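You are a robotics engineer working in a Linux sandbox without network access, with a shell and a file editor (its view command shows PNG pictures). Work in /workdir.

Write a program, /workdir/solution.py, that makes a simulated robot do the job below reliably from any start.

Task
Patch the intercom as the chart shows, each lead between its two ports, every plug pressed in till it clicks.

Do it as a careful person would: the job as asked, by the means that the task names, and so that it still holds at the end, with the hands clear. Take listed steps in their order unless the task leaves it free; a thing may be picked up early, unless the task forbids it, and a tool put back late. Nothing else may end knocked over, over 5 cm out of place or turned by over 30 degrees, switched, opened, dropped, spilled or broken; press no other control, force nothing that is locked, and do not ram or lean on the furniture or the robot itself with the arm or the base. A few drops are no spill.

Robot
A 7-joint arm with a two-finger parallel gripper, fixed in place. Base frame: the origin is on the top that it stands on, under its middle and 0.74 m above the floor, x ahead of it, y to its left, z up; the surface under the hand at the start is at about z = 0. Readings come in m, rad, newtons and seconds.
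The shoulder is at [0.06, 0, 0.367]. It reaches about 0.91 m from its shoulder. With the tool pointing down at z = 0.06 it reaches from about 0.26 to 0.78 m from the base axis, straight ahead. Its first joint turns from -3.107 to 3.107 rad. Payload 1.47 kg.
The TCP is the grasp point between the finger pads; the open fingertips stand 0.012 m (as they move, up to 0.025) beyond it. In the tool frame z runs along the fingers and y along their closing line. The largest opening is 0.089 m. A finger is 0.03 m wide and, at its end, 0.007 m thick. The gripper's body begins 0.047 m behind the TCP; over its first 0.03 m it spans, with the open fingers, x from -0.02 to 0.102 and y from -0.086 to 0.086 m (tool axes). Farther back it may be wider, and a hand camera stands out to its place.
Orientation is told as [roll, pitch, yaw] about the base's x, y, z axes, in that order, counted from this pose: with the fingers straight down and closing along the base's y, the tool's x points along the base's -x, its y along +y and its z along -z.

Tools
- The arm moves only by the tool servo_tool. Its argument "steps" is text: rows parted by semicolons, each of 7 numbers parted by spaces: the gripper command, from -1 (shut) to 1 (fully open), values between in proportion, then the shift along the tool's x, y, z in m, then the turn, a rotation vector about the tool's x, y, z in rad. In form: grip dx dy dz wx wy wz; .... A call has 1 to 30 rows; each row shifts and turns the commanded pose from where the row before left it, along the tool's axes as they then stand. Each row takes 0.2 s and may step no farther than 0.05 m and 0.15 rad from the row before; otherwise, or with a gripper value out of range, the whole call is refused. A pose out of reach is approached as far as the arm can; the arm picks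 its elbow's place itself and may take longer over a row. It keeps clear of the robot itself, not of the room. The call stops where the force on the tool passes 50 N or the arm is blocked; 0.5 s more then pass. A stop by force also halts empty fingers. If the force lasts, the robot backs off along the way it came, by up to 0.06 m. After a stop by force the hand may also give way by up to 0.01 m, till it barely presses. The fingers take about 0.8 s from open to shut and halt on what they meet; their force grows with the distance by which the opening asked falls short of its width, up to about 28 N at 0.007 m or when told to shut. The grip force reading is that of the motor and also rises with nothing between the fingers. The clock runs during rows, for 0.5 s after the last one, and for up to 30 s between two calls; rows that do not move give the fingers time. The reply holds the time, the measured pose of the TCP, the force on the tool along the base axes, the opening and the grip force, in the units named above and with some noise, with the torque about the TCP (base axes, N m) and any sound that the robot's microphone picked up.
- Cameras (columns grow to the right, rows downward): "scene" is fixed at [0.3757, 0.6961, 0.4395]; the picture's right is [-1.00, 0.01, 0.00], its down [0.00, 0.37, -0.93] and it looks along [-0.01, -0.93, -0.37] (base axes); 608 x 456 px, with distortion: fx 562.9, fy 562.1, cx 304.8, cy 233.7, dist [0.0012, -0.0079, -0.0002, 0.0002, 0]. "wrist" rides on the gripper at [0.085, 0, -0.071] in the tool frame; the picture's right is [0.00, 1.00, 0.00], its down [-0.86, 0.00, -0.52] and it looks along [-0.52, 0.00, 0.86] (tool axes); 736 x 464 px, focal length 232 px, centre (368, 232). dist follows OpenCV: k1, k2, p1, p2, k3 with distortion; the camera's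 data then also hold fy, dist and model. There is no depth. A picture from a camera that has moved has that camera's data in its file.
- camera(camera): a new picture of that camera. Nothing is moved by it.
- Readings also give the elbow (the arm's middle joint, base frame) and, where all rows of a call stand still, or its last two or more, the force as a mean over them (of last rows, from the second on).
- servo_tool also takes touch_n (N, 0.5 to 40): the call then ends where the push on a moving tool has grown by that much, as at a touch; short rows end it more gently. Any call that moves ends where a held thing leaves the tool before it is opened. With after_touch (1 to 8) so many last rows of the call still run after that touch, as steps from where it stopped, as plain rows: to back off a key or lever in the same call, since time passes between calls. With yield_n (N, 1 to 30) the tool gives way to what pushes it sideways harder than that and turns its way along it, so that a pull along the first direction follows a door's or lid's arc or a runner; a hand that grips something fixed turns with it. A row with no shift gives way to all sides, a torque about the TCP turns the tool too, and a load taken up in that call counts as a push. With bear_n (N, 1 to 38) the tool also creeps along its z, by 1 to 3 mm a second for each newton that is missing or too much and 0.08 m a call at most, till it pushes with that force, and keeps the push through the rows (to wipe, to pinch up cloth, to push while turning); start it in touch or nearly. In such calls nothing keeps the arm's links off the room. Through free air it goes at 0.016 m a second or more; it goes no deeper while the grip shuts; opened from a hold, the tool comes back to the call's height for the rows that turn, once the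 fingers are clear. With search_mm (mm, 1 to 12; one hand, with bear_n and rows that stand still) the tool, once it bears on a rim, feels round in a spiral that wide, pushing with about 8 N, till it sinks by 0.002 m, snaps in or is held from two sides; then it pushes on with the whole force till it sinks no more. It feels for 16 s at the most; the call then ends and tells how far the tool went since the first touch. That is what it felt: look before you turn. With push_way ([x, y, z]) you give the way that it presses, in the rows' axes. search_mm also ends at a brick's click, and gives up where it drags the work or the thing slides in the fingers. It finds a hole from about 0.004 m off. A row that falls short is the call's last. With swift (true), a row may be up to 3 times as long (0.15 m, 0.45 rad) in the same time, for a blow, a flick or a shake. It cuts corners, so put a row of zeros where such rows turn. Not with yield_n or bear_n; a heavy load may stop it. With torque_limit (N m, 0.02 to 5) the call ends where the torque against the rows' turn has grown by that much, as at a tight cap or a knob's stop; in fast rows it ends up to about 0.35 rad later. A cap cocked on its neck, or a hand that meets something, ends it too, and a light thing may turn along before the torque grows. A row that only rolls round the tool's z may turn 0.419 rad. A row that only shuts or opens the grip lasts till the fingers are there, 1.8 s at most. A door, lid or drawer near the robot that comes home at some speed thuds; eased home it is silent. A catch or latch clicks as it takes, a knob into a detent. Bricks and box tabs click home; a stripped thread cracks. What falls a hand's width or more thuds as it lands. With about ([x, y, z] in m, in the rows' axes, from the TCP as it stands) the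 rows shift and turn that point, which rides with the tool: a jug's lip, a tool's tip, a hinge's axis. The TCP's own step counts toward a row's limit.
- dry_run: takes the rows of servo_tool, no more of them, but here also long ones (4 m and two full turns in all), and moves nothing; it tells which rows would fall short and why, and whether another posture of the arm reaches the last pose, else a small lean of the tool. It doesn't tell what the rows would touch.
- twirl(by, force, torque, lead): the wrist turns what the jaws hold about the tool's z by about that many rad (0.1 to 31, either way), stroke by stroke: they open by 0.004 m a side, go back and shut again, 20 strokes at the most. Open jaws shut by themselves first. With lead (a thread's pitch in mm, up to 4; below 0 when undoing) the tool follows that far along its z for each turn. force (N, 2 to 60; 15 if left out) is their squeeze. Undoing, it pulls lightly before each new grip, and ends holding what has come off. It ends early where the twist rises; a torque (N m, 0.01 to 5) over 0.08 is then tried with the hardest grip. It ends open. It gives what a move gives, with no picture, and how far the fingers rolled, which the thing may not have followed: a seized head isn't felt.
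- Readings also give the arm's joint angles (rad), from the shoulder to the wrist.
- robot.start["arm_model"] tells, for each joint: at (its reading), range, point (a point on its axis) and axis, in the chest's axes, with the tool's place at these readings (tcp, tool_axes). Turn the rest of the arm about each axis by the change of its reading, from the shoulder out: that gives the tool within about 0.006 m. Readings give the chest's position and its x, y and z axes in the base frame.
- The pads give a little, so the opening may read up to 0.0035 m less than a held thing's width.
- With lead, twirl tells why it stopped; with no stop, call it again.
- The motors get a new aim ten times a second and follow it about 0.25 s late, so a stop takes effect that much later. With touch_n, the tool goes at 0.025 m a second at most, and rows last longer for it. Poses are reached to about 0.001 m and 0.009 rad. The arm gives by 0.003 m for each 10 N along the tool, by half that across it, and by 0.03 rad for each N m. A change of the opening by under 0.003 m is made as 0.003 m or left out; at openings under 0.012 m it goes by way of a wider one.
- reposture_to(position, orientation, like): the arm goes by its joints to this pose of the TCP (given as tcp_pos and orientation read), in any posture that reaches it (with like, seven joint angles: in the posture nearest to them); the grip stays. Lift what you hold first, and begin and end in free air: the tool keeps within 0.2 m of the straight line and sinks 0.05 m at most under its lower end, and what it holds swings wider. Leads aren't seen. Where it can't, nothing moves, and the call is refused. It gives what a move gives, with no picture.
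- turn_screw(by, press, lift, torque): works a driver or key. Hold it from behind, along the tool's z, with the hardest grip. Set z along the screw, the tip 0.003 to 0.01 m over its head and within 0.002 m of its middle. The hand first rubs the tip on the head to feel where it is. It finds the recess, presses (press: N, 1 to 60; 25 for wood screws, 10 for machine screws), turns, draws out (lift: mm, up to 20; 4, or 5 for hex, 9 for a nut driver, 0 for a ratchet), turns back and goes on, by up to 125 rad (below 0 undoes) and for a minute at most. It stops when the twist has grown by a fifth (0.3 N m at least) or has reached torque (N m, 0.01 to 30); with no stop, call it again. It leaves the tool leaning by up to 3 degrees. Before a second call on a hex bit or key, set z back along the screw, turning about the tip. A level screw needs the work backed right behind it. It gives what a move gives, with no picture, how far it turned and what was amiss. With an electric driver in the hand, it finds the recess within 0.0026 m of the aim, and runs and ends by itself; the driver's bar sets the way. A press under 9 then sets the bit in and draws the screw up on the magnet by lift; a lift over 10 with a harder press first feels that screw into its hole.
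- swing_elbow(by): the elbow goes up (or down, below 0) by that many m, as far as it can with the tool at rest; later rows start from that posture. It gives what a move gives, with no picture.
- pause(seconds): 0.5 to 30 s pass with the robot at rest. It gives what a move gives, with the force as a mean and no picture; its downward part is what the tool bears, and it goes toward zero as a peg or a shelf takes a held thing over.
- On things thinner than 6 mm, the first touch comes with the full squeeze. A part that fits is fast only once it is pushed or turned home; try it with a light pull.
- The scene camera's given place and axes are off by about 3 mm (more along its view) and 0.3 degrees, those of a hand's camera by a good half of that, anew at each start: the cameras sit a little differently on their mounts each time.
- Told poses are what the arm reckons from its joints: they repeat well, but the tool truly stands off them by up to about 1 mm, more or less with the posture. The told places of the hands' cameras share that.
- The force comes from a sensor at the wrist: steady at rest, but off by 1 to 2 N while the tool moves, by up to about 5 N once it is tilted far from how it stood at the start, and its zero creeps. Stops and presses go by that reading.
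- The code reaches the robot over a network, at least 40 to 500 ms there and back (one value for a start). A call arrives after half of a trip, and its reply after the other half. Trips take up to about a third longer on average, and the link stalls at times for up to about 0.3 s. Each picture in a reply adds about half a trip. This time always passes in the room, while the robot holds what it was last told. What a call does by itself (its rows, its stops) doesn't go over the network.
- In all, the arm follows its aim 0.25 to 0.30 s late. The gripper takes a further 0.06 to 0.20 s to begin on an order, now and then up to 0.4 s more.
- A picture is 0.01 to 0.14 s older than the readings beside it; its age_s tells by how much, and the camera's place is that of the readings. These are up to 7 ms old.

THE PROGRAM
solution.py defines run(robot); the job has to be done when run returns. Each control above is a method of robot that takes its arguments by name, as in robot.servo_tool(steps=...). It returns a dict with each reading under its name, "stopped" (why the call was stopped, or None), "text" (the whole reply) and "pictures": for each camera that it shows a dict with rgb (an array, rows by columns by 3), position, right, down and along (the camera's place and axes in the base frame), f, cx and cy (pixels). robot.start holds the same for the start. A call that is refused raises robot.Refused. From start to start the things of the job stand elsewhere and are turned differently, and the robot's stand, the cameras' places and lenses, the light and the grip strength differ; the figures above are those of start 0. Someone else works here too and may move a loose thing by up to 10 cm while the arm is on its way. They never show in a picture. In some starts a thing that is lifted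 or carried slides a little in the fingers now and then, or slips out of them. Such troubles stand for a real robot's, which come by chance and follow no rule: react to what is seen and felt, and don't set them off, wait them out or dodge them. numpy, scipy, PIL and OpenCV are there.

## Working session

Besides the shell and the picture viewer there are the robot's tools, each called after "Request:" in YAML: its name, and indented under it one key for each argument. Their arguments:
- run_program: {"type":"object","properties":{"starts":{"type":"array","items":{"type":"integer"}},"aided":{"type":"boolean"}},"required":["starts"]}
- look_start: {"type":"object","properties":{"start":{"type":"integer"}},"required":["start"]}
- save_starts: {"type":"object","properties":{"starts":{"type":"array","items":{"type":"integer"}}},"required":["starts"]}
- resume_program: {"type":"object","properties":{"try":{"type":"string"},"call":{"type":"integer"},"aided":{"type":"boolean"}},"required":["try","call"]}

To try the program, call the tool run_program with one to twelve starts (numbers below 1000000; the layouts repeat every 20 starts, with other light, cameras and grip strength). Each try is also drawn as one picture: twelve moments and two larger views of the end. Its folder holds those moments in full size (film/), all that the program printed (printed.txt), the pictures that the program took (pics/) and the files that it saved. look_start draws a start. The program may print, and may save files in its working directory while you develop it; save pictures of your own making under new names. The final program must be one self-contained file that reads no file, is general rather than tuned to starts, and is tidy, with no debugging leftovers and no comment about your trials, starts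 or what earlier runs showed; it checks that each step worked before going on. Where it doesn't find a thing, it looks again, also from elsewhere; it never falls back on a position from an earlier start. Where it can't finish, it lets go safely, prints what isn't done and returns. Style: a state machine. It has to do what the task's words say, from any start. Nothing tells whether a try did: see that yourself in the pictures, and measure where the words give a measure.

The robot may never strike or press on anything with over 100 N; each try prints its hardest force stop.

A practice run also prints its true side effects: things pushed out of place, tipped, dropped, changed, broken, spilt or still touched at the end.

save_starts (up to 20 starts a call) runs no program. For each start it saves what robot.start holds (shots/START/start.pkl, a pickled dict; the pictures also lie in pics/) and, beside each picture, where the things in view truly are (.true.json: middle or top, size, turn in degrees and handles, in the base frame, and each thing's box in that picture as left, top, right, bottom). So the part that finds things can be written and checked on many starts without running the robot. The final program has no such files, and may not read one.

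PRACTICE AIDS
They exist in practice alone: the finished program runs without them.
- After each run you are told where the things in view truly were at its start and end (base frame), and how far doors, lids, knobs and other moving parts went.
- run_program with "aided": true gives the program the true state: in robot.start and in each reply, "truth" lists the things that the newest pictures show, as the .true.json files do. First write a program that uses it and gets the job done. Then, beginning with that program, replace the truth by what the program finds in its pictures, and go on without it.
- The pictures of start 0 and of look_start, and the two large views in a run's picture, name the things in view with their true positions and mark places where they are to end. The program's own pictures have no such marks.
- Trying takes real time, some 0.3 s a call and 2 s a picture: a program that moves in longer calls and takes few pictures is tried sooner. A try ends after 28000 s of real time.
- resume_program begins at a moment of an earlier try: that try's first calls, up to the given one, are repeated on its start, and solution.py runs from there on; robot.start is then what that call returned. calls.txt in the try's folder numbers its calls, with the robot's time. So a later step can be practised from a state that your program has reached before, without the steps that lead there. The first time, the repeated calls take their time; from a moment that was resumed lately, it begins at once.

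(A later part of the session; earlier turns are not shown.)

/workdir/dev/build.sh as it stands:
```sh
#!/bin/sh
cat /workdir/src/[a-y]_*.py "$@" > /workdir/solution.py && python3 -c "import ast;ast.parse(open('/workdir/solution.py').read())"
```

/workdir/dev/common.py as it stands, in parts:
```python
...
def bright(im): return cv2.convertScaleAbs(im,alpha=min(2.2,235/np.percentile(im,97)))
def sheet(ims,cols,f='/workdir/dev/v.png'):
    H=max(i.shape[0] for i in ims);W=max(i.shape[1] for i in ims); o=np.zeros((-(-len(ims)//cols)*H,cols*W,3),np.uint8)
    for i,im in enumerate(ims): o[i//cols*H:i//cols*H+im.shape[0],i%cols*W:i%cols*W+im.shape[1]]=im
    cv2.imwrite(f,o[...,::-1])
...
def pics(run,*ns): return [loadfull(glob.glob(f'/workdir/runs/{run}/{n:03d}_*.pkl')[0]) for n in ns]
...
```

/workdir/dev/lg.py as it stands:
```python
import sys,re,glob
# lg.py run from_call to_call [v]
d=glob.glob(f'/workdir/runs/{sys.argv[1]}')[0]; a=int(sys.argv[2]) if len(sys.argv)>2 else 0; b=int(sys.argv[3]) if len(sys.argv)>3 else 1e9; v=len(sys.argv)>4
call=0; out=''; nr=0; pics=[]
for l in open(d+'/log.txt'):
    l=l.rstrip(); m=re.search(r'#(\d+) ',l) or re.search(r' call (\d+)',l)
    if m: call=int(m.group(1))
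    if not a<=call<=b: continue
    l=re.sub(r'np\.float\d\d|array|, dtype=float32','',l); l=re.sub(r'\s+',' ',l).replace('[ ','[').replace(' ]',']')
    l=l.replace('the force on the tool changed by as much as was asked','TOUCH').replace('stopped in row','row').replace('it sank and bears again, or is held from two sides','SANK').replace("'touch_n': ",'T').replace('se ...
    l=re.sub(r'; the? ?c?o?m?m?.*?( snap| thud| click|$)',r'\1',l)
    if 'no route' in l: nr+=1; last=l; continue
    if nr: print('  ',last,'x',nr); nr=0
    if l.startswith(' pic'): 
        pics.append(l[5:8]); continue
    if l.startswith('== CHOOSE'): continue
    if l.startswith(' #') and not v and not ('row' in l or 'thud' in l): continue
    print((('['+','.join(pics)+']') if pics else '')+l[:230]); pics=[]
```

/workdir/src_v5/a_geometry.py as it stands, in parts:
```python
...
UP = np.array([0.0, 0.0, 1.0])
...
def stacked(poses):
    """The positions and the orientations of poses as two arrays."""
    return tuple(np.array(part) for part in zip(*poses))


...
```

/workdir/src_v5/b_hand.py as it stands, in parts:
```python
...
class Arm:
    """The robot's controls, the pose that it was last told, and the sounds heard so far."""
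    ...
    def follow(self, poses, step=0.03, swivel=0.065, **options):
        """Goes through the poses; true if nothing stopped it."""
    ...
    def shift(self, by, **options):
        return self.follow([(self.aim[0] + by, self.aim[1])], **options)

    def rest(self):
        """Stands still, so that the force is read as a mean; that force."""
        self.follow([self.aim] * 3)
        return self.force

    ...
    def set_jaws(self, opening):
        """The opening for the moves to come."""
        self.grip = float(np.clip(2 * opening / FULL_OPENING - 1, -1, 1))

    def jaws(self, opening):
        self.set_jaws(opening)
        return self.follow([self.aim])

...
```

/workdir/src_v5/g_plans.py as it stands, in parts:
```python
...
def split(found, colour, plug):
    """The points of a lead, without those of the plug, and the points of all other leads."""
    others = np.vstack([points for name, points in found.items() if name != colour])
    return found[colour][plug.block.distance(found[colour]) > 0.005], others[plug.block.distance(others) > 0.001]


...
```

```bash
cd /workdir/dev; grep -n "pic .*feel_lid\|== RELEASE" ../runs/025_start17/log.txt | head -12 | cut -c1-80; python3 lg.py 025_start17 296 305 v | cut -c1-150; cat > t_f.py <<'E'
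from common import *
# t_f.py cols run:n ... full wrist pictures
ims=[]
for a in sys.argv[2:]:
    r,n=a.split(':'); v=pics(r,int(n))[0]; im=np.ascontiguousarray(bright(v.rgb[:,48:688])); cv2.putText(im,a,(4,16),0,.6,(255,0,255),2); ims.append(im)
sheet(ims,int(sys.argv[1]))
E
ls ../runs/025_start17/*feel_lid* ../runs/025_start1/*feel_lid_yellow* ../runs/025_start4/*feel_lid_orange* | xargs -n1 basename | tr '\n' ' '
```

```text
74:      pic 013_feel_lid_blue
88:== RELEASE blue (0, 4) call 67 t 124 real 210
197:      pic 027_feel_lid_blue
212:== RELEASE blue (1, 1) call 166 t 327 real 577
280:      pic 033_feel_lid_green
296:== RELEASE green (0, 3) call 231 t 442 real 789
369:      pic 043_feel_lid_green
383:== RELEASE green (1, 3) call 297 t 580 real 1063
452:      pic 049_feel_lid_blue
466:== RELEASE blue (1, 1) call 363 t 696 real 1329
658:      pic 083_feel_lid_green
666:      pic 084_feel_lid_green
 #296 t578 n4 [0.35 0.05 0.095] F [-1.8 -0.7 14.5] w 0.016 J -0.1 0.1 -3.1
 #297 t580 n4 [0.349 0.05 0.092] F [1.4 0.9 8.7] w 0.016 J -0.1 0.1 -3.1 snap
== RELEASE green (1, 3) call 297 t 580 real 1063
 #298 t581 n2 [0.349 0.051 0.091] F [3.6 -8.4 7.3] w 0.016 J -0.1 0.1 -3.0
 #299 t582 n1 [0.349 0.051 0.091] F [-0.2 0.7 -0.3] w 0.024 J -0.1 0.1 -3.0
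 #300 t585 n2 {T5} [0.344 0.052 0.137] F [-0.1 0.5 -2.9] w 0.024 J -0.1 0.0 -3.0 row 2: TOUCH
 #301 t587 n1 {T5} [0.341 0.073 0.135] F [1.2 -1.4 -3.1] w 0.0244 J -0.0 0.1 -3.0 row 1: TOUCH
 #302 t588 n1 {T5} [0.34 0.073 0.137] F [0.9 -1.1 -3.7] w 0.0244 J -0.0 0.1 -3.0 row 1: TOUCH
 #303 t590 n1 {T5} [0.355 0.054 0.137] F [-0.7 0.6 -1.7] w 0.024 J -0.1 0.0 -3.0
 #304 t591 n1 {T5} [0.355 0.054 0.14] F [-1.1 0.7 -3.4] w 0.024 J -0.1 0.0 -3.0 row 1: TOUCH
 #305 t594 n1 {T5} [0.335 0.067 0.139] F [2.1 -0.3 -5.6] w 0.024 J -0.0 0.1 -3.0 row 1: TOUCH
080_feel_lid_yellow.pkl 081_feel_lid_yellow.pkl 087_feel_lid_yellow.pkl 088_feel_lid_yellow.pkl 089_feel_lid_yellow.pkl 090_feel_lid_yellow.pkl 013_feel_lid_blue.pkl 027_feel_lid_blue.pkl 033_feel_lid_green.pkl 043_feel_lid_green.pkl 049_feel_lid_blue.pkl 083_feel_lid_green.pkl 084_feel_lid_green.pkl 094_feel_lid_green.pkl 100_feel_lid_yellow.pkl 101_feel_lid_yellow.pkl 102_feel_lid_yellow.pkl 108_feel_lid_yellow.pkl 114_feel_lid_red.pkl 120_feel_lid_red.pkl 121_feel_lid_red.pkl 128_feel_lid_orange.pkl 129_feel_lid_orange.pkl 044_feel_lid_orange.pkl 045_feel_lid_orange.pkl 057_feel_lid_orange.pkl 089_feel_lid_orange.pkl 090_feel_lid_orange.pkl 105_feel_lid_orange.pkl 106_feel_lid_orange.pkl 107_feel_lid_orange.pkl 108_feel_lid_orange.pkl 109_feel_lid_orange.pkl 
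```

```bash
cd /workdir/dev; python3 t_f.py 2 025_start17:27 025_start17:43 025_start4:57 025_start1:90
```

```text
(no output)
```

View /workdir/dev/v.png

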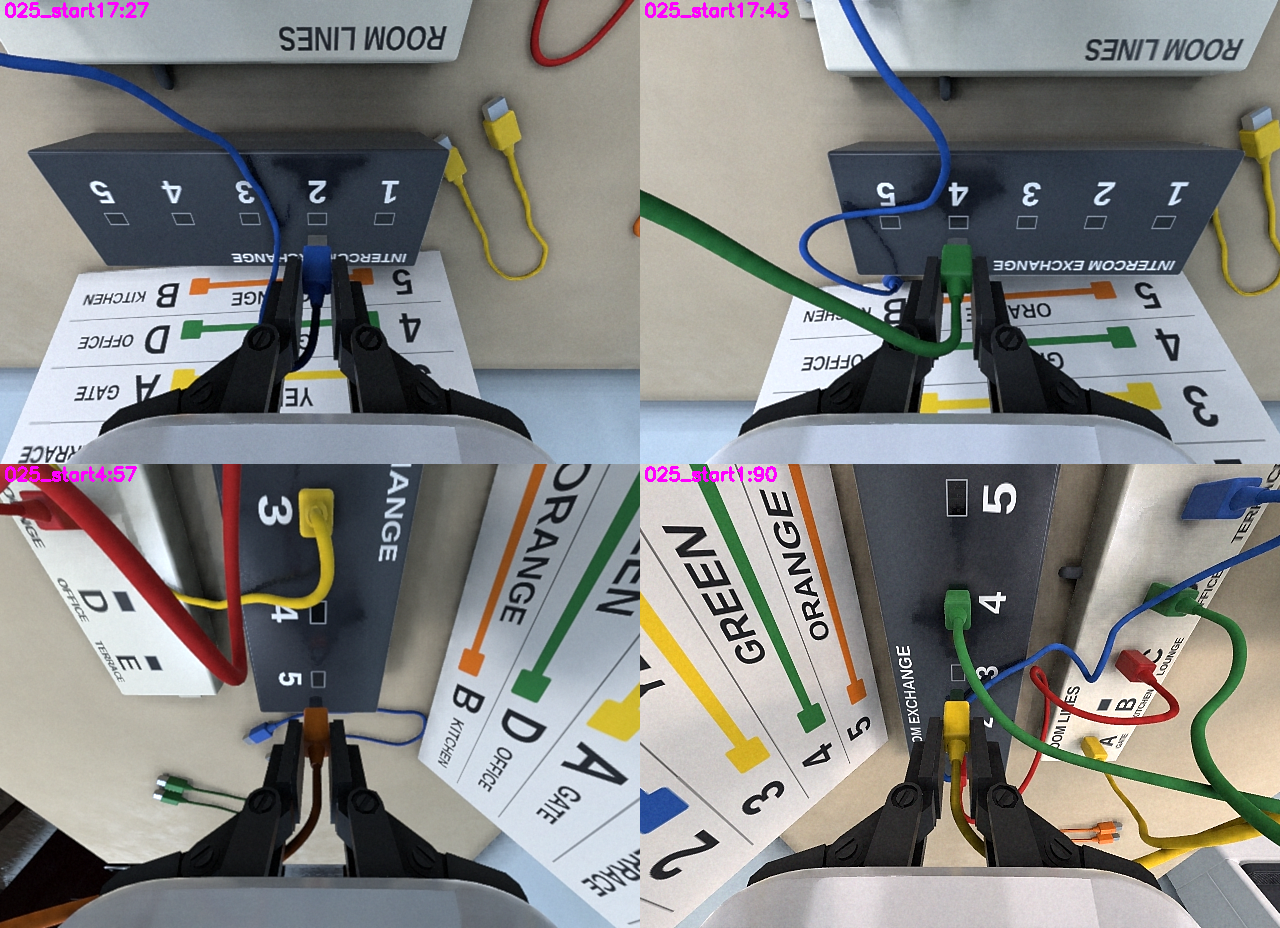

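```bash
cd /workdir; cat > dev/xlib.py <<'E'

import pickle
np.set_printoptions(precision=3,suppress=True,linewidth=200)
SH=[]
def snap(arm,label,scene=True):
    r=arm.robot.camera(camera='wrist'); w=np.asarray(r['pictures']['wrist']['rgb'])[...,:3]
    im=np.ascontiguousarray(cv2.resize(w[104:,68:668],(400,240),interpolation=cv2.INTER_AREA))
    if scene:
        p=arm.robot.camera(camera='scene')['pictures']['scene']; A=np.array([p[k] for k in('right','down','along')]); l=A@(arm.position+[0,0,.03]-np.array(p['position'])); c=np.array([p['cx'],p['cy']])+p['f']*l[:2]/l[2]
        H=p['f']*.12/l[2]; S=120/H; s=cv2.warpAffine(np.asarray(p['rgb'])[...,:3],np.array([[S,0,-(c[0]-H)*S],[0,S,-(c[1]-H)*S]]),(240,240),flags=cv2.INTER_CUBIC)
        im=np.hstack([im,s])
    im=np.ascontiguousarray(cv2.convertScaleAbs(im,alpha=1.35)); cv2.putText(im,label,(4,16),0,.55,(255,0,255),2); SH.append(im)
    cols=2 if scene else 3; o=np.zeros((-(-len(SH)//cols)*240,cols*im.shape[1],3),np.uint8)
    for i,x in enumerate(SH): o[i//cols*240:i//cols*240+240,i%cols*x.shape[1]:(i%cols+1)*x.shape[1]]=x
    cv2.imwrite('sheet.png',o[...,::-1])
def say(arm,t=''): print(t,arm.position,arm.force.round(1),arm.torque.round(2),arm.opening,'STOP' if arm.reply['stopped'] else '',arm.reply.get('heard') or '')
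E
cat > dev/x1.py <<'E'
def run(robot):
    arm=Arm(robot); arm.grip=-1; arm.follow([arm.aim]*2); snap(arm,'seated')
    arm.jaws(0.024); snap(arm,'open')
    arm.shift(0.03*UP); snap(arm,'+30')
    arm.shift(0.03*UP); snap(arm,'+60'); say(arm)
    arm.shift(0.04*UP,touch_n=3); arm.rest(); say(arm); snap(arm,'taut')
    arm.shift(-0.02*UP); arm.jaws(0.089); say(arm); snap(arm,'wide')
    arm.shift(0.06*UP,touch_n=3); arm.rest(); say(arm); snap(arm,'up wide')
E
sh dev/build.sh dev/xlib.py dev/x1.py
```

```text
(no output)
```

Request:
resume_program:
  try: "025_start17"
  call: 166

```text
start 17: the program ran to its end; ended at 344 s after 24 calls; force stops 0; side effects: none; picture: runs/026_start17/film.png
truly, at the start (base frame, m): red patch lead middle [0.165, 0.327, 0.003]; red plug middle [0.055, 0.366, 0.007], turned -99.0 degrees; red plug middle [0.048, 0.324, 0.007], turned -99.0 degrees; blue patch lead middle [0.383, -0.123, 0.003]; blue plug middle [0.27, -0.119, 0.007], turned -66.0 degrees; blue plug middle [0.287, -0.157, 0.007], turned -66.0 degrees; yellow patch lead middle [0.39, 0.349, 0.003]; yellow plug middle [0.287, 0.294, 0.007], turned -51.0 degrees; yellow plug middle [0.313, 0.261, 0.007], turned -51.0 degrees; green patch lead middle [0.345, -0.269, 0.003]; orange patch lead middle [0.312, 0.508, 0.003]; orange plug middle [0.203, 0.55, 0.007], turned -101.0 degrees; orange plug middle [0.196, 0.508, 0.007], turned -101.0 degrees; patch chart middle [0.525, 0.082, 0.133], turned -85.0 degrees
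truly, at the end (base frame, m): red patch lead middle [0.165, 0.327, 0.003]; red plug middle [0.055, 0.366, 0.007], turned -99.0 degrees; red plug middle [0.048, 0.324, 0.007], turned -99.0 degrees; blue patch lead middle [0.306, 0.066, 0.09]; blue plug middle [0.2, 0.001, 0.042], turned -89.0 degrees; blue plug middle [0.34, 0.151, 0.067], turned -90.0 degrees; yellow patch lead middle [0.39, 0.349, 0.003]; yellow plug middle [0.287, 0.294, 0.007], turned -51.0 degrees; yellow plug middle [0.313, 0.261, 0.007], turned -51.0 degrees; green patch lead middle [0.345, -0.269, 0.003]; orange patch lead middle [0.312, 0.508, 0.003]; orange plug middle [0.203, 0.55, 0.007], turned -101.0 degrees; orange plug middle [0.196, 0.508, 0.007], turned -101.0 degrees; patch chart middle [0.525, 0.082, 0.133], turned -85.0 degrees
 [0.335 0.15  0.155] [-0.2  0.1 -0.2] [-0.03  0.01  0.01] 0.024  
 [0.336 0.15  0.195] [ 0.1  0.4 -0.4] [-0.07  0.02  0.01] 0.024  
 [0.336 0.15  0.175] [-0.1  0.3  0. ] [-0.06  0.    0.02] 0.0888  
 [0.337 0.151 0.235] [0.1 0.3 0. ] [-0.04  0.02  0.01] 0.0888
```

View /workdir/runs/026_start17/sheet.png

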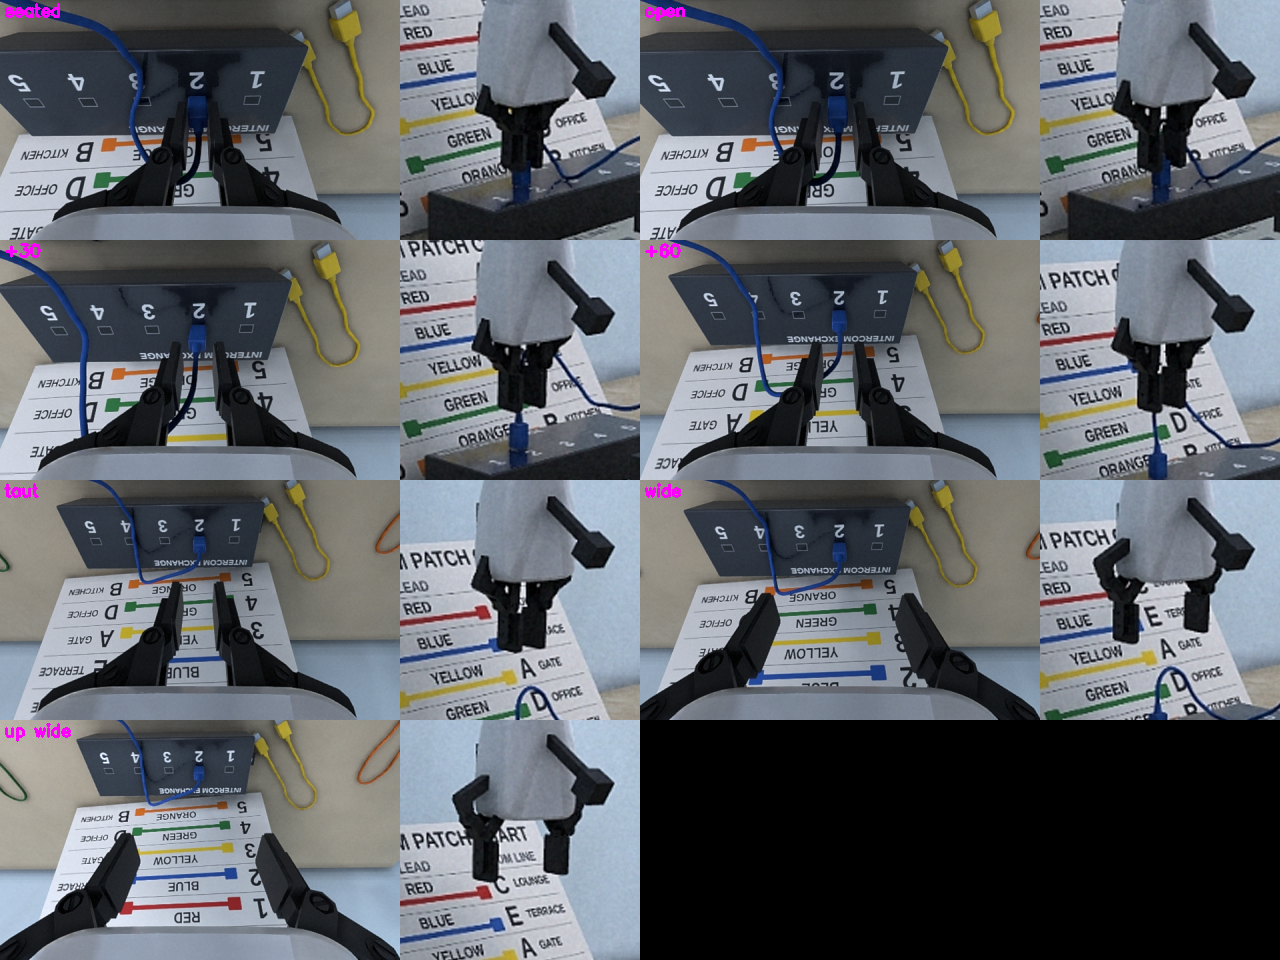

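```bash
cd /workdir/dev; python3 lg.py 025_start17 160 170 v | cut -c1-150; tail -5 ../runs/026_start17/calls.txt | cut -c1-200; sed -n 160,172p ../runs/025_start17/calls.txt | cut -c1-160
```

```text
 #160 t304 n9 {T7} [0.341 0.15 0.108] F [0.4 0.9 -0.2] w 0.016 J 0.0 -0.1 -2.5 row 6: TOUCH
 #161 t320 n3 {'bear_n': 12, 'search_mm': 4} [0.337 0.152 0.104] F [0.8 -0.2 0.8] w 0.0164 J 0.0 -0.3 -2.4 row 3: SANK
 #162 t321 n4 [0.339 0.152 0.104] F [-1.4 -1.4 6.7] w 0.0164 J 0.0 -0.1 -2.5
 #163 t322 n4 [0.34 0.152 0.104] F [-2.1 -0.5 10.6] w 0.0164 J 0.0 -0.1 -2.5
 #164 t324 n4 [0.338 0.152 0.103] F [-1.4 -1. 12.5] w 0.0164 J 0.0 -0.2 -2.4
 #165 t325 n4 [0.339 0.152 0.103] F [-1.8 0.4 14.6] w 0.016 J 0.0 -0.1 -2.5
 #166 t327 n4 [0.339 0.151 0.099] F [1.5 0.7 9.2] w 0.016 J 0.0 -0.1 -2.5 snap
== RELEASE blue (1, 1) call 166 t 327 real 577
 #167 t328 n2 [0.339 0.151 0.099] F [1.3 0.5 -0.2] w 0.016 J 0.0 -0.1 -2.5
 #168 t329 n1 [0.338 0.151 0.1] F [-0.4 0.6 -0.5] w 0.024 J 0.0 -0.1 -2.5
 #169 t331 n2 {T5} [0.338 0.152 0.116] F [0.1 0.1 -0.7] w 0.024 J 0.0 -0.1 -2.5 row 1: TOUCH
 #170 t333 n2 {T5} [0.338 0.151 0.158] F [-0.2 0.1 -1.3] w 0.024 J 0.0 -0.0 -2.6
186 339.0 s camera
187 342.2 s servo_tool
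188 343.4 s servo_tool
189 343.5 s camera
190 343.6 s camera
160 304.3 s servo_tool
161 319.6 s servo_tool
162 321.1 s servo_tool
163 322.5 s servo_tool
164 324.0 s servo_tool
165 325.4 s servo_tool
166 326.9 s servo_tool
167 327.9 s servo_tool
168 328.9 s servo_tool
169 330.7 s servo_tool
170 333.1 s servo_tool
171 334.1 s servo_tool
172 336.1 s servo_tool
```

```bash
cd /workdir; cat > dev/x1.py <<'E'
def hook(arm):
    f=arm.force; l=lambda v:v@arm.axes
    print('  tool F',l(f).round(1),'T',l(arm.torque).round(3))
def run(robot):
    arm=Arm(robot); arm.set_jaws(arm.opening); arm.rest(); say(arm,'start'); hook(arm); snap(arm,'taut')
    arm.shift(0.004*UP); arm.rest(); say(arm,'+4'); hook(arm)
    arm.shift(-0.024*UP); arm.rest(); say(arm,'-20'); hook(arm); snap(arm,'slack')
    arm.jaws(0.089); say(arm); snap(arm,'wide')
    arm.shift(0.07*UP,touch_n=3); arm.rest(); say(arm,'up wide'); hook(arm); snap(arm,'up wide')
E
sh dev/build.sh dev/xlib.py dev/x1.py
```

```text
(no output)
```

Request:
resume_program:
  try: "025_start17"
  call: 172

```text
start 17: the program ran to its end; ended at 349 s after 16 calls; force stops 0; side effects: none; picture: runs/027_start17/film.png
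truly, at the start (base frame, m): red patch lead middle [0.165, 0.327, 0.003]; red plug middle [0.055, 0.366, 0.007], turned -99.0 degrees; red plug middle [0.048, 0.324, 0.007], turned -99.0 degrees; blue patch lead middle [0.383, -0.123, 0.003]; blue plug middle [0.27, -0.119, 0.007], turned -66.0 degrees; blue plug middle [0.287, -0.157, 0.007], turned -66.0 degrees; yellow patch lead middle [0.39, 0.349, 0.003]; yellow plug middle [0.287, 0.294, 0.007], turned -51.0 degrees; yellow plug middle [0.313, 0.261, 0.007], turned -51.0 degrees; green patch lead middle [0.345, -0.269, 0.003]; orange patch lead middle [0.312, 0.508, 0.003]; orange plug middle [0.203, 0.55, 0.007], turned -101.0 degrees; orange plug middle [0.196, 0.508, 0.007], turned -101.0 degrees; patch chart middle [0.525, 0.082, 0.133], turned -85.0 degrees
truly, at the end (base frame, m): red patch lead middle [0.165, 0.327, 0.003]; red plug middle [0.055, 0.366, 0.007], turned -99.0 degrees; red plug middle [0.048, 0.324, 0.007], turned -99.0 degrees; blue patch lead middle [0.301, 0.07, 0.094]; blue plug middle [0.2, 0.001, 0.042], turned -89.0 degrees; blue plug middle [0.34, 0.149, 0.068], turned -89.0 degrees; yellow patch lead middle [0.39, 0.349, 0.003]; yellow plug middle [0.287, 0.294, 0.007], turned -51.0 degrees; yellow plug middle [0.313, 0.261, 0.007], turned -51.0 degrees; green patch lead middle [0.345, -0.269, 0.003]; orange patch lead middle [0.312, 0.508, 0.003]; orange plug middle [0.203, 0.55, 0.007], turned -101.0 degrees; orange plug middle [0.196, 0.508, 0.007], turned -101.0 degrees; patch chart middle [0.525, 0.082, 0.133], turned -85.0 degrees
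start [0.338 0.151 0.179] [-0.3  0.3 -2.2] [-0.02  0.03  0.  ] 0.03  
  tool F [0.4 0.3 2.2] T [ 0.02   0.03  -0.001]
+4 [0.338 0.151 0.181] [-1.1  1.  -7.8] [0.01 0.07 0.  ] 0.03  
  tool F [1.4 1.  7.7] T [-0.009  0.07   0.   ]
-20 [0.338 0.151 0.159] [0.  0.  0.1] [-0.03 -0.01  0.  ] 0.03  
  tool F [-0.  -0.  -0.1] T [ 0.03  -0.01  -0.001]
 [0.338 0.151 0.159] [-0.2  0.9 -1.6] [0.   0.01 0.01] 0.0884  
up wide [0.338 0.151 0.23 ] [ 0.   0.4 -0.1] [-0.06  0.    0.02] 0.0888  
  tool F [0.  0.4 0.1] T [ 0.059 -0.001 -0.022]
```

View /workdir/runs/027_start17/sheet.png

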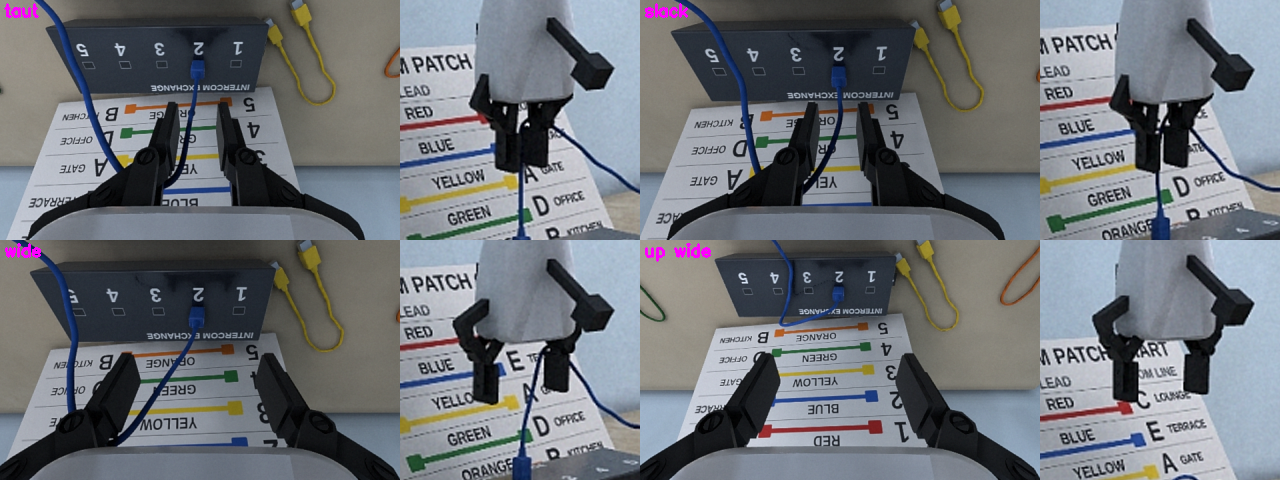

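Request:
resume_program:
  try: "025_start17"
  call: 304

```text
start 17: the program ran to its end; ended at 602 s after 16 calls; force stops 0; side effects: none; picture: runs/028_start17/film.png
truly, at the start (base frame, m): red patch lead middle [0.165, 0.327, 0.003]; red plug middle [0.055, 0.366, 0.007], turned -99.0 degrees; red plug middle [0.048, 0.324, 0.007], turned -99.0 degrees; blue patch lead middle [0.383, -0.123, 0.003]; blue plug middle [0.27, -0.119, 0.007], turned -66.0 degrees; blue plug middle [0.287, -0.157, 0.007], turned -66.0 degrees; yellow patch lead middle [0.39, 0.349, 0.003]; yellow plug middle [0.287, 0.294, 0.007], turned -51.0 degrees; yellow plug middle [0.313, 0.261, 0.007], turned -51.0 degrees; green patch lead middle [0.345, -0.269, 0.003]; orange patch lead middle [0.312, 0.508, 0.003]; orange plug middle [0.203, 0.55, 0.007], turned -101.0 degrees; orange plug middle [0.196, 0.508, 0.007], turned -101.0 degrees; patch chart middle [0.525, 0.082, 0.133], turned -85.0 degrees
truly, at the end (base frame, m): red patch lead middle [0.165, 0.327, 0.003]; red plug middle [0.055, 0.366, 0.007], turned -99.0 degrees; red plug middle [0.048, 0.324, 0.007], turned -99.0 degrees; blue patch lead middle [0.312, 0.004, 0.081]; blue plug middle [0.2, 0.001, 0.042], turned -90.0 degrees; blue plug middle [0.423, -0.019, 0.022], turned -137.0 degrees; yellow patch lead middle [0.39, 0.349, 0.003]; yellow plug middle [0.287, 0.294, 0.007], turned -51.0 degrees; yellow plug middle [0.313, 0.261, 0.007], turned -51.0 degrees; green patch lead middle [0.265, 0.074, 0.153]; green plug middle [0.2, 0.05, 0.042], turned -90.0 degrees; green plug middle [0.341, 0.052, 0.073], turned 90.0 degrees; orange patch lead middle [0.312, 0.508,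 0.003]; orange plug middle [0.203, 0.55, 0.007], turned -101.0 degrees; orange plug middle [0.196, 0.508, 0.007], turned -101.0 degrees; patch chart middle [0.525, 0.082, 0.133], turned -85.0 degrees
start [0.361 0.057 0.185] [-0.3  0.6 -0.2] [-0.09 -0.05  0.02] 0.024  
  tool F [0.3 0.6 0.2] T [ 0.09  -0.052 -0.011]
+4 [0.362 0.057 0.189] [-0.2  0.5 -0.5] [-0.07 -0.02  0.02] 0.024  
  tool F [0.2 0.5 0.5] T [ 0.071 -0.022 -0.014]
-20 [0.361 0.057 0.165] [-0.4  0.5 -0.5] [-0.08 -0.05  0.01] 0.024  
  tool F [0.4 0.5 0.5] T [ 0.079 -0.052 -0.002]
 [0.361 0.057 0.165] [-0.5  0.3 -0.4] [-0.06 -0.06  0.01] 0.0888  
up wide [0.361 0.057 0.234] [-0.2  0.5 -0.6] [-0.09 -0.02  0.02] 0.0888  
  tool F [0.2 0.5 0.6] T [ 0.091 -0.022 -0.012]
```

Request:
resume_program:
  try: "025_start4"
  call: 402

```text
start 4: the program ran to its end; ended at 924 s after 16 calls; force stops 0; side effects: ic orange lead is still touched; picture: runs/029_start4/film.png
truly, at the start (base frame, m): red patch lead middle [0.437, 0.109, 0.003]; red plug middle [0.332, 0.159, 0.007], turned -105.0 degrees; red plug middle [0.321, 0.118, 0.007], turned -105.0 degrees; blue patch lead middle [0.438, -0.399, 0.003]; blue plug middle [0.32, -0.407, 0.007], turned -57.0 degrees; blue plug middle [0.343, -0.442, 0.007], turned -57.0 degrees; yellow patch lead middle [0.338, 0.049, 0.003]; yellow plug middle [0.223, 0.067, 0.007], turned -89.0 degrees; yellow plug middle [0.224, 0.025, 0.007], turned -89.0 degrees; green patch lead middle [0.267, -0.588, 0.003]; green plug middle [0.178, -0.513, 0.007], turned -119.0 degrees; green plug middle [0.157, -0.55, 0.007], turned -119.0 degrees; orange patch lead middle [0.487, 0.282, 0.003]; orange plug middle [0.37, 0.284, 0.007], turned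 -81.0 degrees; orange plug middle [0.377, 0.243, 0.007], turned -81.0 degrees; patch chart middle [0.602, -0.238, 0.133], turned -86.0 degrees
truly, at the end (base frame, m): red patch lead middle [0.344, -0.186, 0.123]; red plug middle [0.25, -0.2, 0.042], turned -90.0 degrees; red plug middle [0.39, -0.1, 0.067], turned -90.0 degrees; blue patch lead middle [0.438, -0.399, 0.003]; blue plug middle [0.32, -0.407, 0.007], turned -57.0 degrees; blue plug middle [0.343, -0.442, 0.007], turned -57.0 degrees; yellow patch lead middle [0.306, -0.195, 0.068]; yellow plug middle [0.39, -0.201, 0.068], turned -90.0 degrees; yellow plug middle [0.25, -0.099, 0.043], turned 90.0 degrees; green patch lead middle [0.267, -0.588, 0.003]; green plug middle [0.178, -0.513, 0.007], turned -119.0 degrees; green plug middle [0.157, -0.55, 0.007], turned -119.0 degrees; orange patch lead middle [0.296, -0.265, 0.141]; orange plug middle [0.389, -0.301, 0.068], turned -90.0 degrees; orange plug middle [0.25, -0.151, 0.043], turned 90.0 degrees; patch chart middle [0.602, -0.238, 0.133], turned -86.0 degrees
start [ 0.359 -0.311  0.174] [ 0.6  0.  -2. ] [ 0.19 -0.1  -0.01] 0.0296  
  tool F [0.  0.6 2. ] T [-0.1    0.19   0.012]
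+4 [ 0.358 -0.311  0.177] [ 2.1  0.9 -6.1] [ 0.21 -0.14  0.  ] 0.0292  
  tool F [1.  2.1 6.1] T [-0.141  0.209  0.003]
-20 [ 0.358 -0.311  0.155] [-0.8 -1.1  2.2] [ 0.14 -0.07  0.01] 0.03  
  tool F [-1.2 -0.8 -2.2] T [-0.07   0.14  -0.008]
 [ 0.359 -0.311  0.155] [-0.7 -0.7  1.2] [ 0.11 -0.12  0.01] 0.0888  
up wide [ 0.358 -0.311  0.181] [ 0.5 -0.3 -0.3] [ 0.18 -0.13 -0.02] 0.0884  
  tool F [-0.3  0.5  0.3] T [-0.13   0.18   0.024]
```

```bash
cd /workdir; python3 -c "
import cv2,numpy as np
cv2.imwrite('dev/v.png',np.vstack([cv2.imread(f'runs/{r}/sheet.png') for r in ('028_start17','029_start4')]))"
```

```text
(no output)
```

View /workdir/dev/v.png

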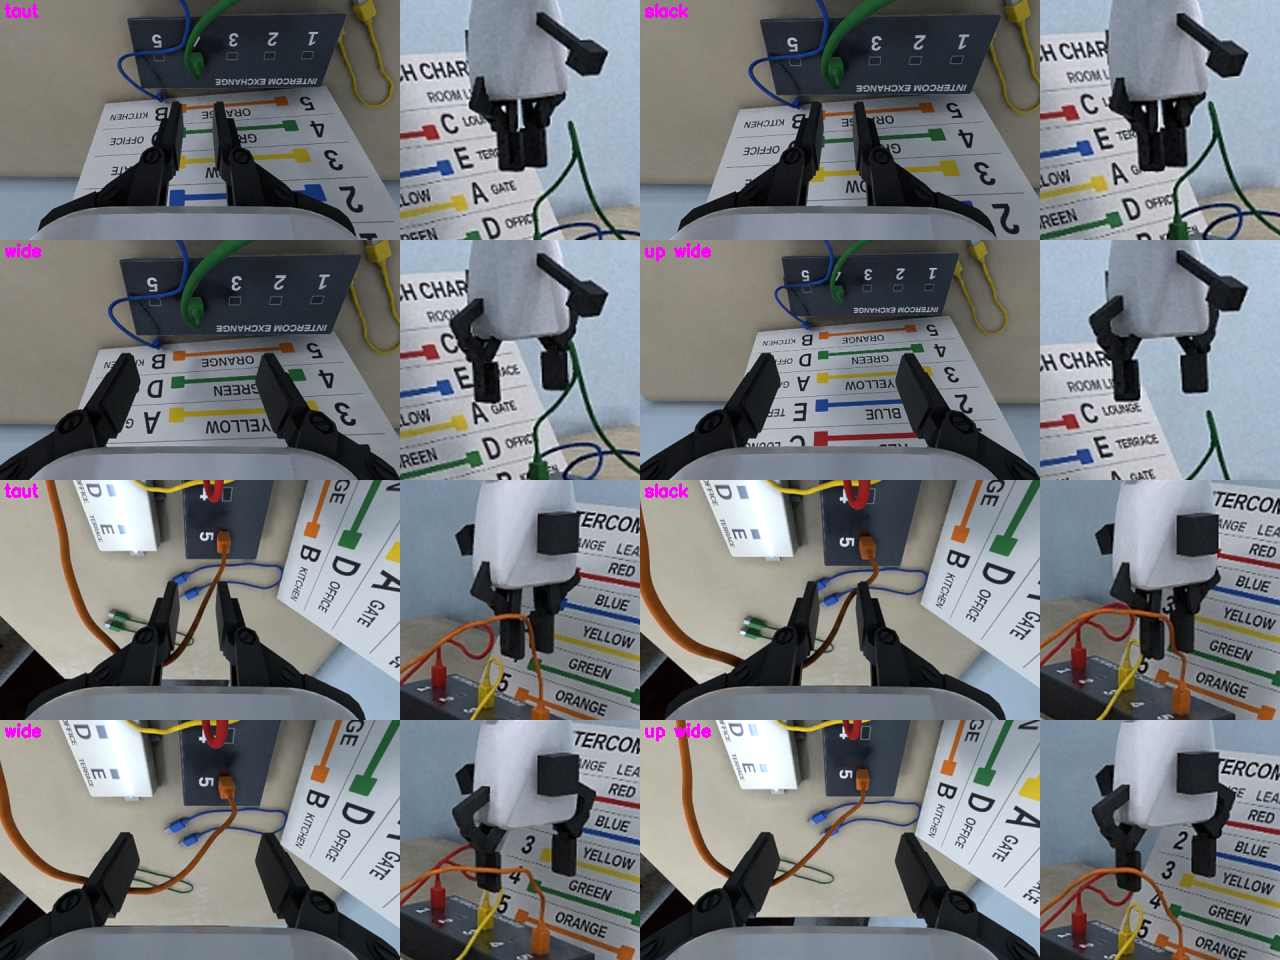

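```bash
cd /workdir/dev; python3 why.py 025; python3 lg.py 025_start1 20 190 | grep -v "^== SWEEP\|^== FEEL" | cut -c1-200 | head -70
```

```text
/025_start1
  B0@19 [.177 .073 .007]n[-.79 -.61 .]r.0 [.151 .106 .007]n[-.79 -.61 .]r.0 g34/.7 g0/ GRAS STAN STAN STAN BRIN FEEL SWEE PRES FEEL SWEE FEEL SWEE PRES FEEL SWEE FEEL SWEE FEEL SWEE FEEL SWEE PRES FEEL SWEE FEEL SWEE PRES FEEL PUT_
  R0@455 [.154 .491 .008]n[-.87 .5 -.]r1.0ERR73 g64/.0 GRAS STAN STAN STAN STAN STAN PUT_
  O0@776 #777T #779T #781T #782T #783T nr POP POP [.128 .597 .007]n[-.96 -.26 .]r.0 [.117 .637 .007]n[-.96 -.27 .]r.0 g59/.1 g61/.0 GRAS
025_start17
  B1@71 [.236 -.043 .011]n[-.96 -.02 -.29]r.01 g0/ FIND GRAS MOVE
  G0@171 #172T #174T #176T #178T POP nr [.23 -.266 .007]n[-.99 -.14 .]r.0 [.235 -.307 .007]n[-.99 -.14 .]r.0 g30/.3 g29/.3 GRAS STAN STAN BRIN FEEL SWEE PRES RELE INSP gone
  B1@308 #309T #310T #311T #312T #313T #315T nr POP [.422 -.019 .024]n[.41 -.37 -.83]r-.01 g27/1.2 GRAS STAN STAN BRIN FEEL SWEE PRES RELE INSP #368T gone
  G0@378 noplug [.282 .092 .007]n[.01 1. .]r.0 g0/ FIND REF GRAS
  G0@436 noplug [.28 .114 .007]n[.17 .99 .]r.0 g0/ FIND GRAS MOVE POP
  O1@915 [.232 .339 .011]n[-.26 .92 -.3]r-.01 g78/.0 GRAS STAN STAN
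/025_start4
  B0@397 #398T #399T #400T #401T #402T #404T nr POP [.32 -.405 .007]n[-.76 -.65 .]r.0 [.344 -.441 .007]n[-.76 -.65 .]r.0 g34/.9 g54/.0 GRAS STAN STAN STAN BRIN FEEL SWEE PRES RELE INSP gone gone
  O1@568 [.351 -.351 .049]n[-.23 .6 .76]r.46ERR87 g35/2.4 GRAS STAN PUT_
  O0@654 [.309 -.154 .024]n[.72 .16 -.68]r.43ERR23 g28/.8 GRAS #670T
  O0@673 [.31 -.152 .024]n[.64 .15 -.75]r.51ERR20 g28/1.0 GRAS nr STAN PUT_
  O0@698 [.268 -.415 .026]n[.02 .45 -.89]r.45ERR33 g99/.2 GRAS STAN STAN BRIN FEEL FEEL SWEE FEEL SWEE FEEL SWEE FEEL SWEE
/025_start9
  R1@136 [.255 .181 .007]n[-1. -.01 .]r.0 [.251 .233 .007]n[-1. .05 .]r.0 g61/.3 g58/.5 GRAS STAN STAN PUT_
  B1@629 [.21 -.248 .014]n[.95 -.02 -.3]r.94 g0/ FIND GRAS MOVE
[008,009,010] plug [0.177 0.073 0.007] nose [-0.79 -0.61 0.] x.up 0.0 err [0.4 0.3 0.] 0deg
 plug [0.151 0.106 0.007] nose [-0.79 -0.61 0.] x.up 0.0 err [-0.2 0.2 0.] 0deg
 grasps 34 [(0.76, -1.02, [10.0, 23.0], 0.03, True), (0.81, -1.27, [3.0, 21.0], 0.03, True)]
 grasps 0 []
== GRASP blue (0, 4) call 26 t 48 real 70
[011] shift [-0.2 0.1]
== STAND_UP blue (0, 4) call 34 t 68 real 90
[012] held [9.8 23.] -1.02 seen [8.1 24.] -1.02 true pv [9.1 -0.4 23.6] sl -1.07 tiperr [1.6 0.5 0.6]
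 #42 t92 n11 {T2.5} [0.181 0.312 0.056] F [-1.2 0.5 1.] w 0.016 J 0.1 -0.1 -1.9 row 5: TOUCH
== STAND_UP blue (0, 4) call 44 t 95 real 145
[013] held [8.1 24.] -1.02 seen [5.1 25.8] -1.02 true pv [9.4 -0.6 23.8] sl -1.12 tiperr [0.5 0.6 2.9]
 #50 t108 n11 {T2.5} [0.181 0.359 0.059] F [-1.7 0.7 0.6] w 0.016 J 0.1 -0.1 -1.8 row 6: TOUCH
 wall [0.206 0.358 0.02] grip [3.8 25.8] -1.03 goal -0.04
 turned -0.05
== STAND_UP blue (0, 4) call 58 t 119 real 183
== BRING blue (0, 4) call 58 t 119 real 183
[014] #64 t139 n13 {T3} [0.241 0.151 0.086] F [0.1 -0.2 1.4] w 0.016 J -0.1 0.1 -2.6 row 9: TOUCH
== PRESS blue (0, 4) call 66 t 142 real 224
 #68 t145 n9 {T7} [0.258 0.151 0.085] F [-0.2 0.3 0.6] w 0.016 J -0.1 0.2 -2.6 row 3: TOUCH
[015] #82 t186 n13 {T3} [0.255 0.134 0.073] F [-0.1 0.2 1.2] w 0.016 J -0.3 0.3 -2.7 row 12: TOUCH
 #84 t188 n11 {T4} [0.258 0.135 0.073] F [-0.2 0.8 0.5] w 0.016 J -0.3 0.4 -2.8 row 2: TOUCH
[016] #88 t196 n13 {T3} [0.273 0.151 0.073] F [-0.1 -0.1 1.5] w 0.016 J -0.2 0.3 -2.8 row 8: TOUCH
 #90 t200 n11 {T4} [0.246 0.151 0.073] F [0.4 -0.4 1.] w 0.016 J -0.2 0.4 -2.7 row 9: TOUCH
== PRESS blue (0, 4) call 91 t 201 real 343
 #93 t204 n9 {T7} [0.258 0.151 0.073] F [-0.5 0. 0.7] w 0.016 J -0.2 0.4 -2.8 row 2: TOUCH
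[017] #98 t229 n13 {T3} [0.258 0.168 0.071] F [-0.2 0.3 1.8] w 0.016 J -0.1 0.3 -2.7 row 9: TOUCH
 held [4.8 7.8] -0.05 seen None true pv [14.5 -0.1 17.] sl -0.94 tiperr [16.5 -0. 2.1]
 #101 t235 n7 {T4} [0.257 0.131 0.071] F [-0.6 0.6 1.2] w 0.016 J -0.2 0.3 -2.8 row 4: TOUCH
[018] #105 t243 n13 {T3} [0.242 0.15 0.07] F [-0.4 0.2 0.7] w 0.016 J -0.1 0.4 -2.7 row 8: TOUCH
 held [4.8 7.5] -0.05 seen None true pv [13.7 -0. 16.5] sl -0.95 tiperr [17.4 -0.2 2.4]
 #107 t246 n11 {T4} [0.247 0.152 0.071] F [0. 0.4 0.6] w 0.016 J -0.1 0.4 -2.7 row 3: TOUCH
 #108 t247 n3 {T4} [0.247 0.152 0.071] F [-0.2 0.3 0.7] w 0.016 J -0.1 0.4 -2.7 row 2: TOUCH
[019] #112 t254 n13 {T3} [0.258 0.135 0.071] F [0. 0.3 1.2] w 0.016 J -0.2 0.3 -2.8 row 8: TOUCH
 held [4.8 8.] -0.05 seen None true pv [14.5 0.1 16.7] sl -0.96 tiperr [16.8 -0.2 2.9]
 #114 t257 n11 {T4} [0.258 0.139 0.071] F [-0.3 0.7 1.5] w 0.016 J -0.1 0.4 -2.8 row 3: TOUCH
 #115 t258 n4 {T4} [0.258 0.139 0.071] F [0. 0.5 1.4] w 0.016 J -0.1 0.4 -2.8 row 2: TOUCH
[020] #119 t265 n13 {T3} [0.274 0.151 0.071] F [-0.2 0.6 0.6] w 0.016 J -0.1 0.3 -2.8 row 8: TOUCH
 held [4.8 8.2] -0.05 seen None true pv [14.2 0.1 16.7] sl -0.95 tiperr [16.9 -0.2 3.]
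== PRESS blue (0, 4) call 122 t 272 real 499
 #124 t275 n9 {T7} [0.258 0.151 0.07] F [-0.3 0.2 1.6] w 0.016 J -0.1 0.3 -2.7 row 2: TOUCH
[021] #129 t299 n13 {T3} [0.256 0.165 0.07] F [0.1 0.5 1.6] w 0.016 J -0.0 0.2 -2.6 row 7: TOUCH
 held [4.8 7.1] -0.05 seen None true pv [14.1 0.2 16.9] sl -1.00 tiperr [18.2 -0.5 3.1]
 #132 t306 n7 {T4} [0.258 0.145 0.07] F [0.2 0.1 1.1] w 0.016 J -0.0 0.3 -2.7 row 7: TOUCH
[022] #136 t314 n13 {T3} [0.241 0.151 0.07] F [0.3 0.7 0.7] w 0.016 J 0.0 0.3 -2.7 row 8: TOUCH
 held [4.8 6.9] -0.05 seen None true pv [14.2 -0.3 17.] sl -1.01 tiperr [18.3 0.2 2.9]
== PRESS blue (0, 4) call 139 t 320 real 608
 #141 t323 n9 {T7} [0.258 0.151 0.069] F [0.5 0.1 1.5] w 0.016 J -0.0 0.3 -2.7 row 3: TOUCH
== PUT_DOWN blue (0, 4) call 143 t 342 real 651
 #148 t372 n3 {T3} [0.353 0.021 0.039] F [-0.2 0.8 1.7] w 0.016 J 0.0 -1.9 3.0 row 3: TOUCH
== FIND_PLUG blue (0, 4) call 151 t 378 real 721
[023,024,025] plug [0.354 0.055 0.01] nose [0.12 -0.98 -0.17] x.up 0.98 err [-8.4 -10.6 0.2] 87deg
 grasps 40 [(2.09, -1.1, [3.0, 17.0], 0.03, False), (2.12, 1.1, [-3.0, 17.0], 0.03, False)]
== GRASP blue (0, 4) call 157 t 387 real 732
[026] shift [0.7 -0.5]
== STAND_UP blue (0, 4) call 163 t 403 real 750
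[027] held [3. 17.3] -1.1 seen None true pv [-4.3 -7.5 20.7] sl -0.12 tiperr [-20.4 -22.3 -0.3]
 #171 t427 n11 {T2.5} [0.389 0.089 0.07] F [-0.2 -0.4 0.3] w 0.0139 J -0.1 -0.1 2.0 row 7: TOUCH
 wall [0.389 0.115 0.045] grip [2. 17.2] -1.11 goal -0.1
 turned -0.91
== STAND_UP blue (0, 4) call 180 t 440 real 825
[028] held [2. 17.2] -0.91 seen None true pv [-2.2 7.4 20.] sl -0.07 tiperr [-20.4 20.9 2.7]
 #186 t452 n11 {T2.5} [0.426 0.092 0.08] F [0.4 -0.2 0.6] w 0.0139 J -0.2 -0.0 1.9 row 7: TOUCH
 wall [0.426 0.115 0.045] grip [2.2 17.2] -0.91 goal -0.1
```

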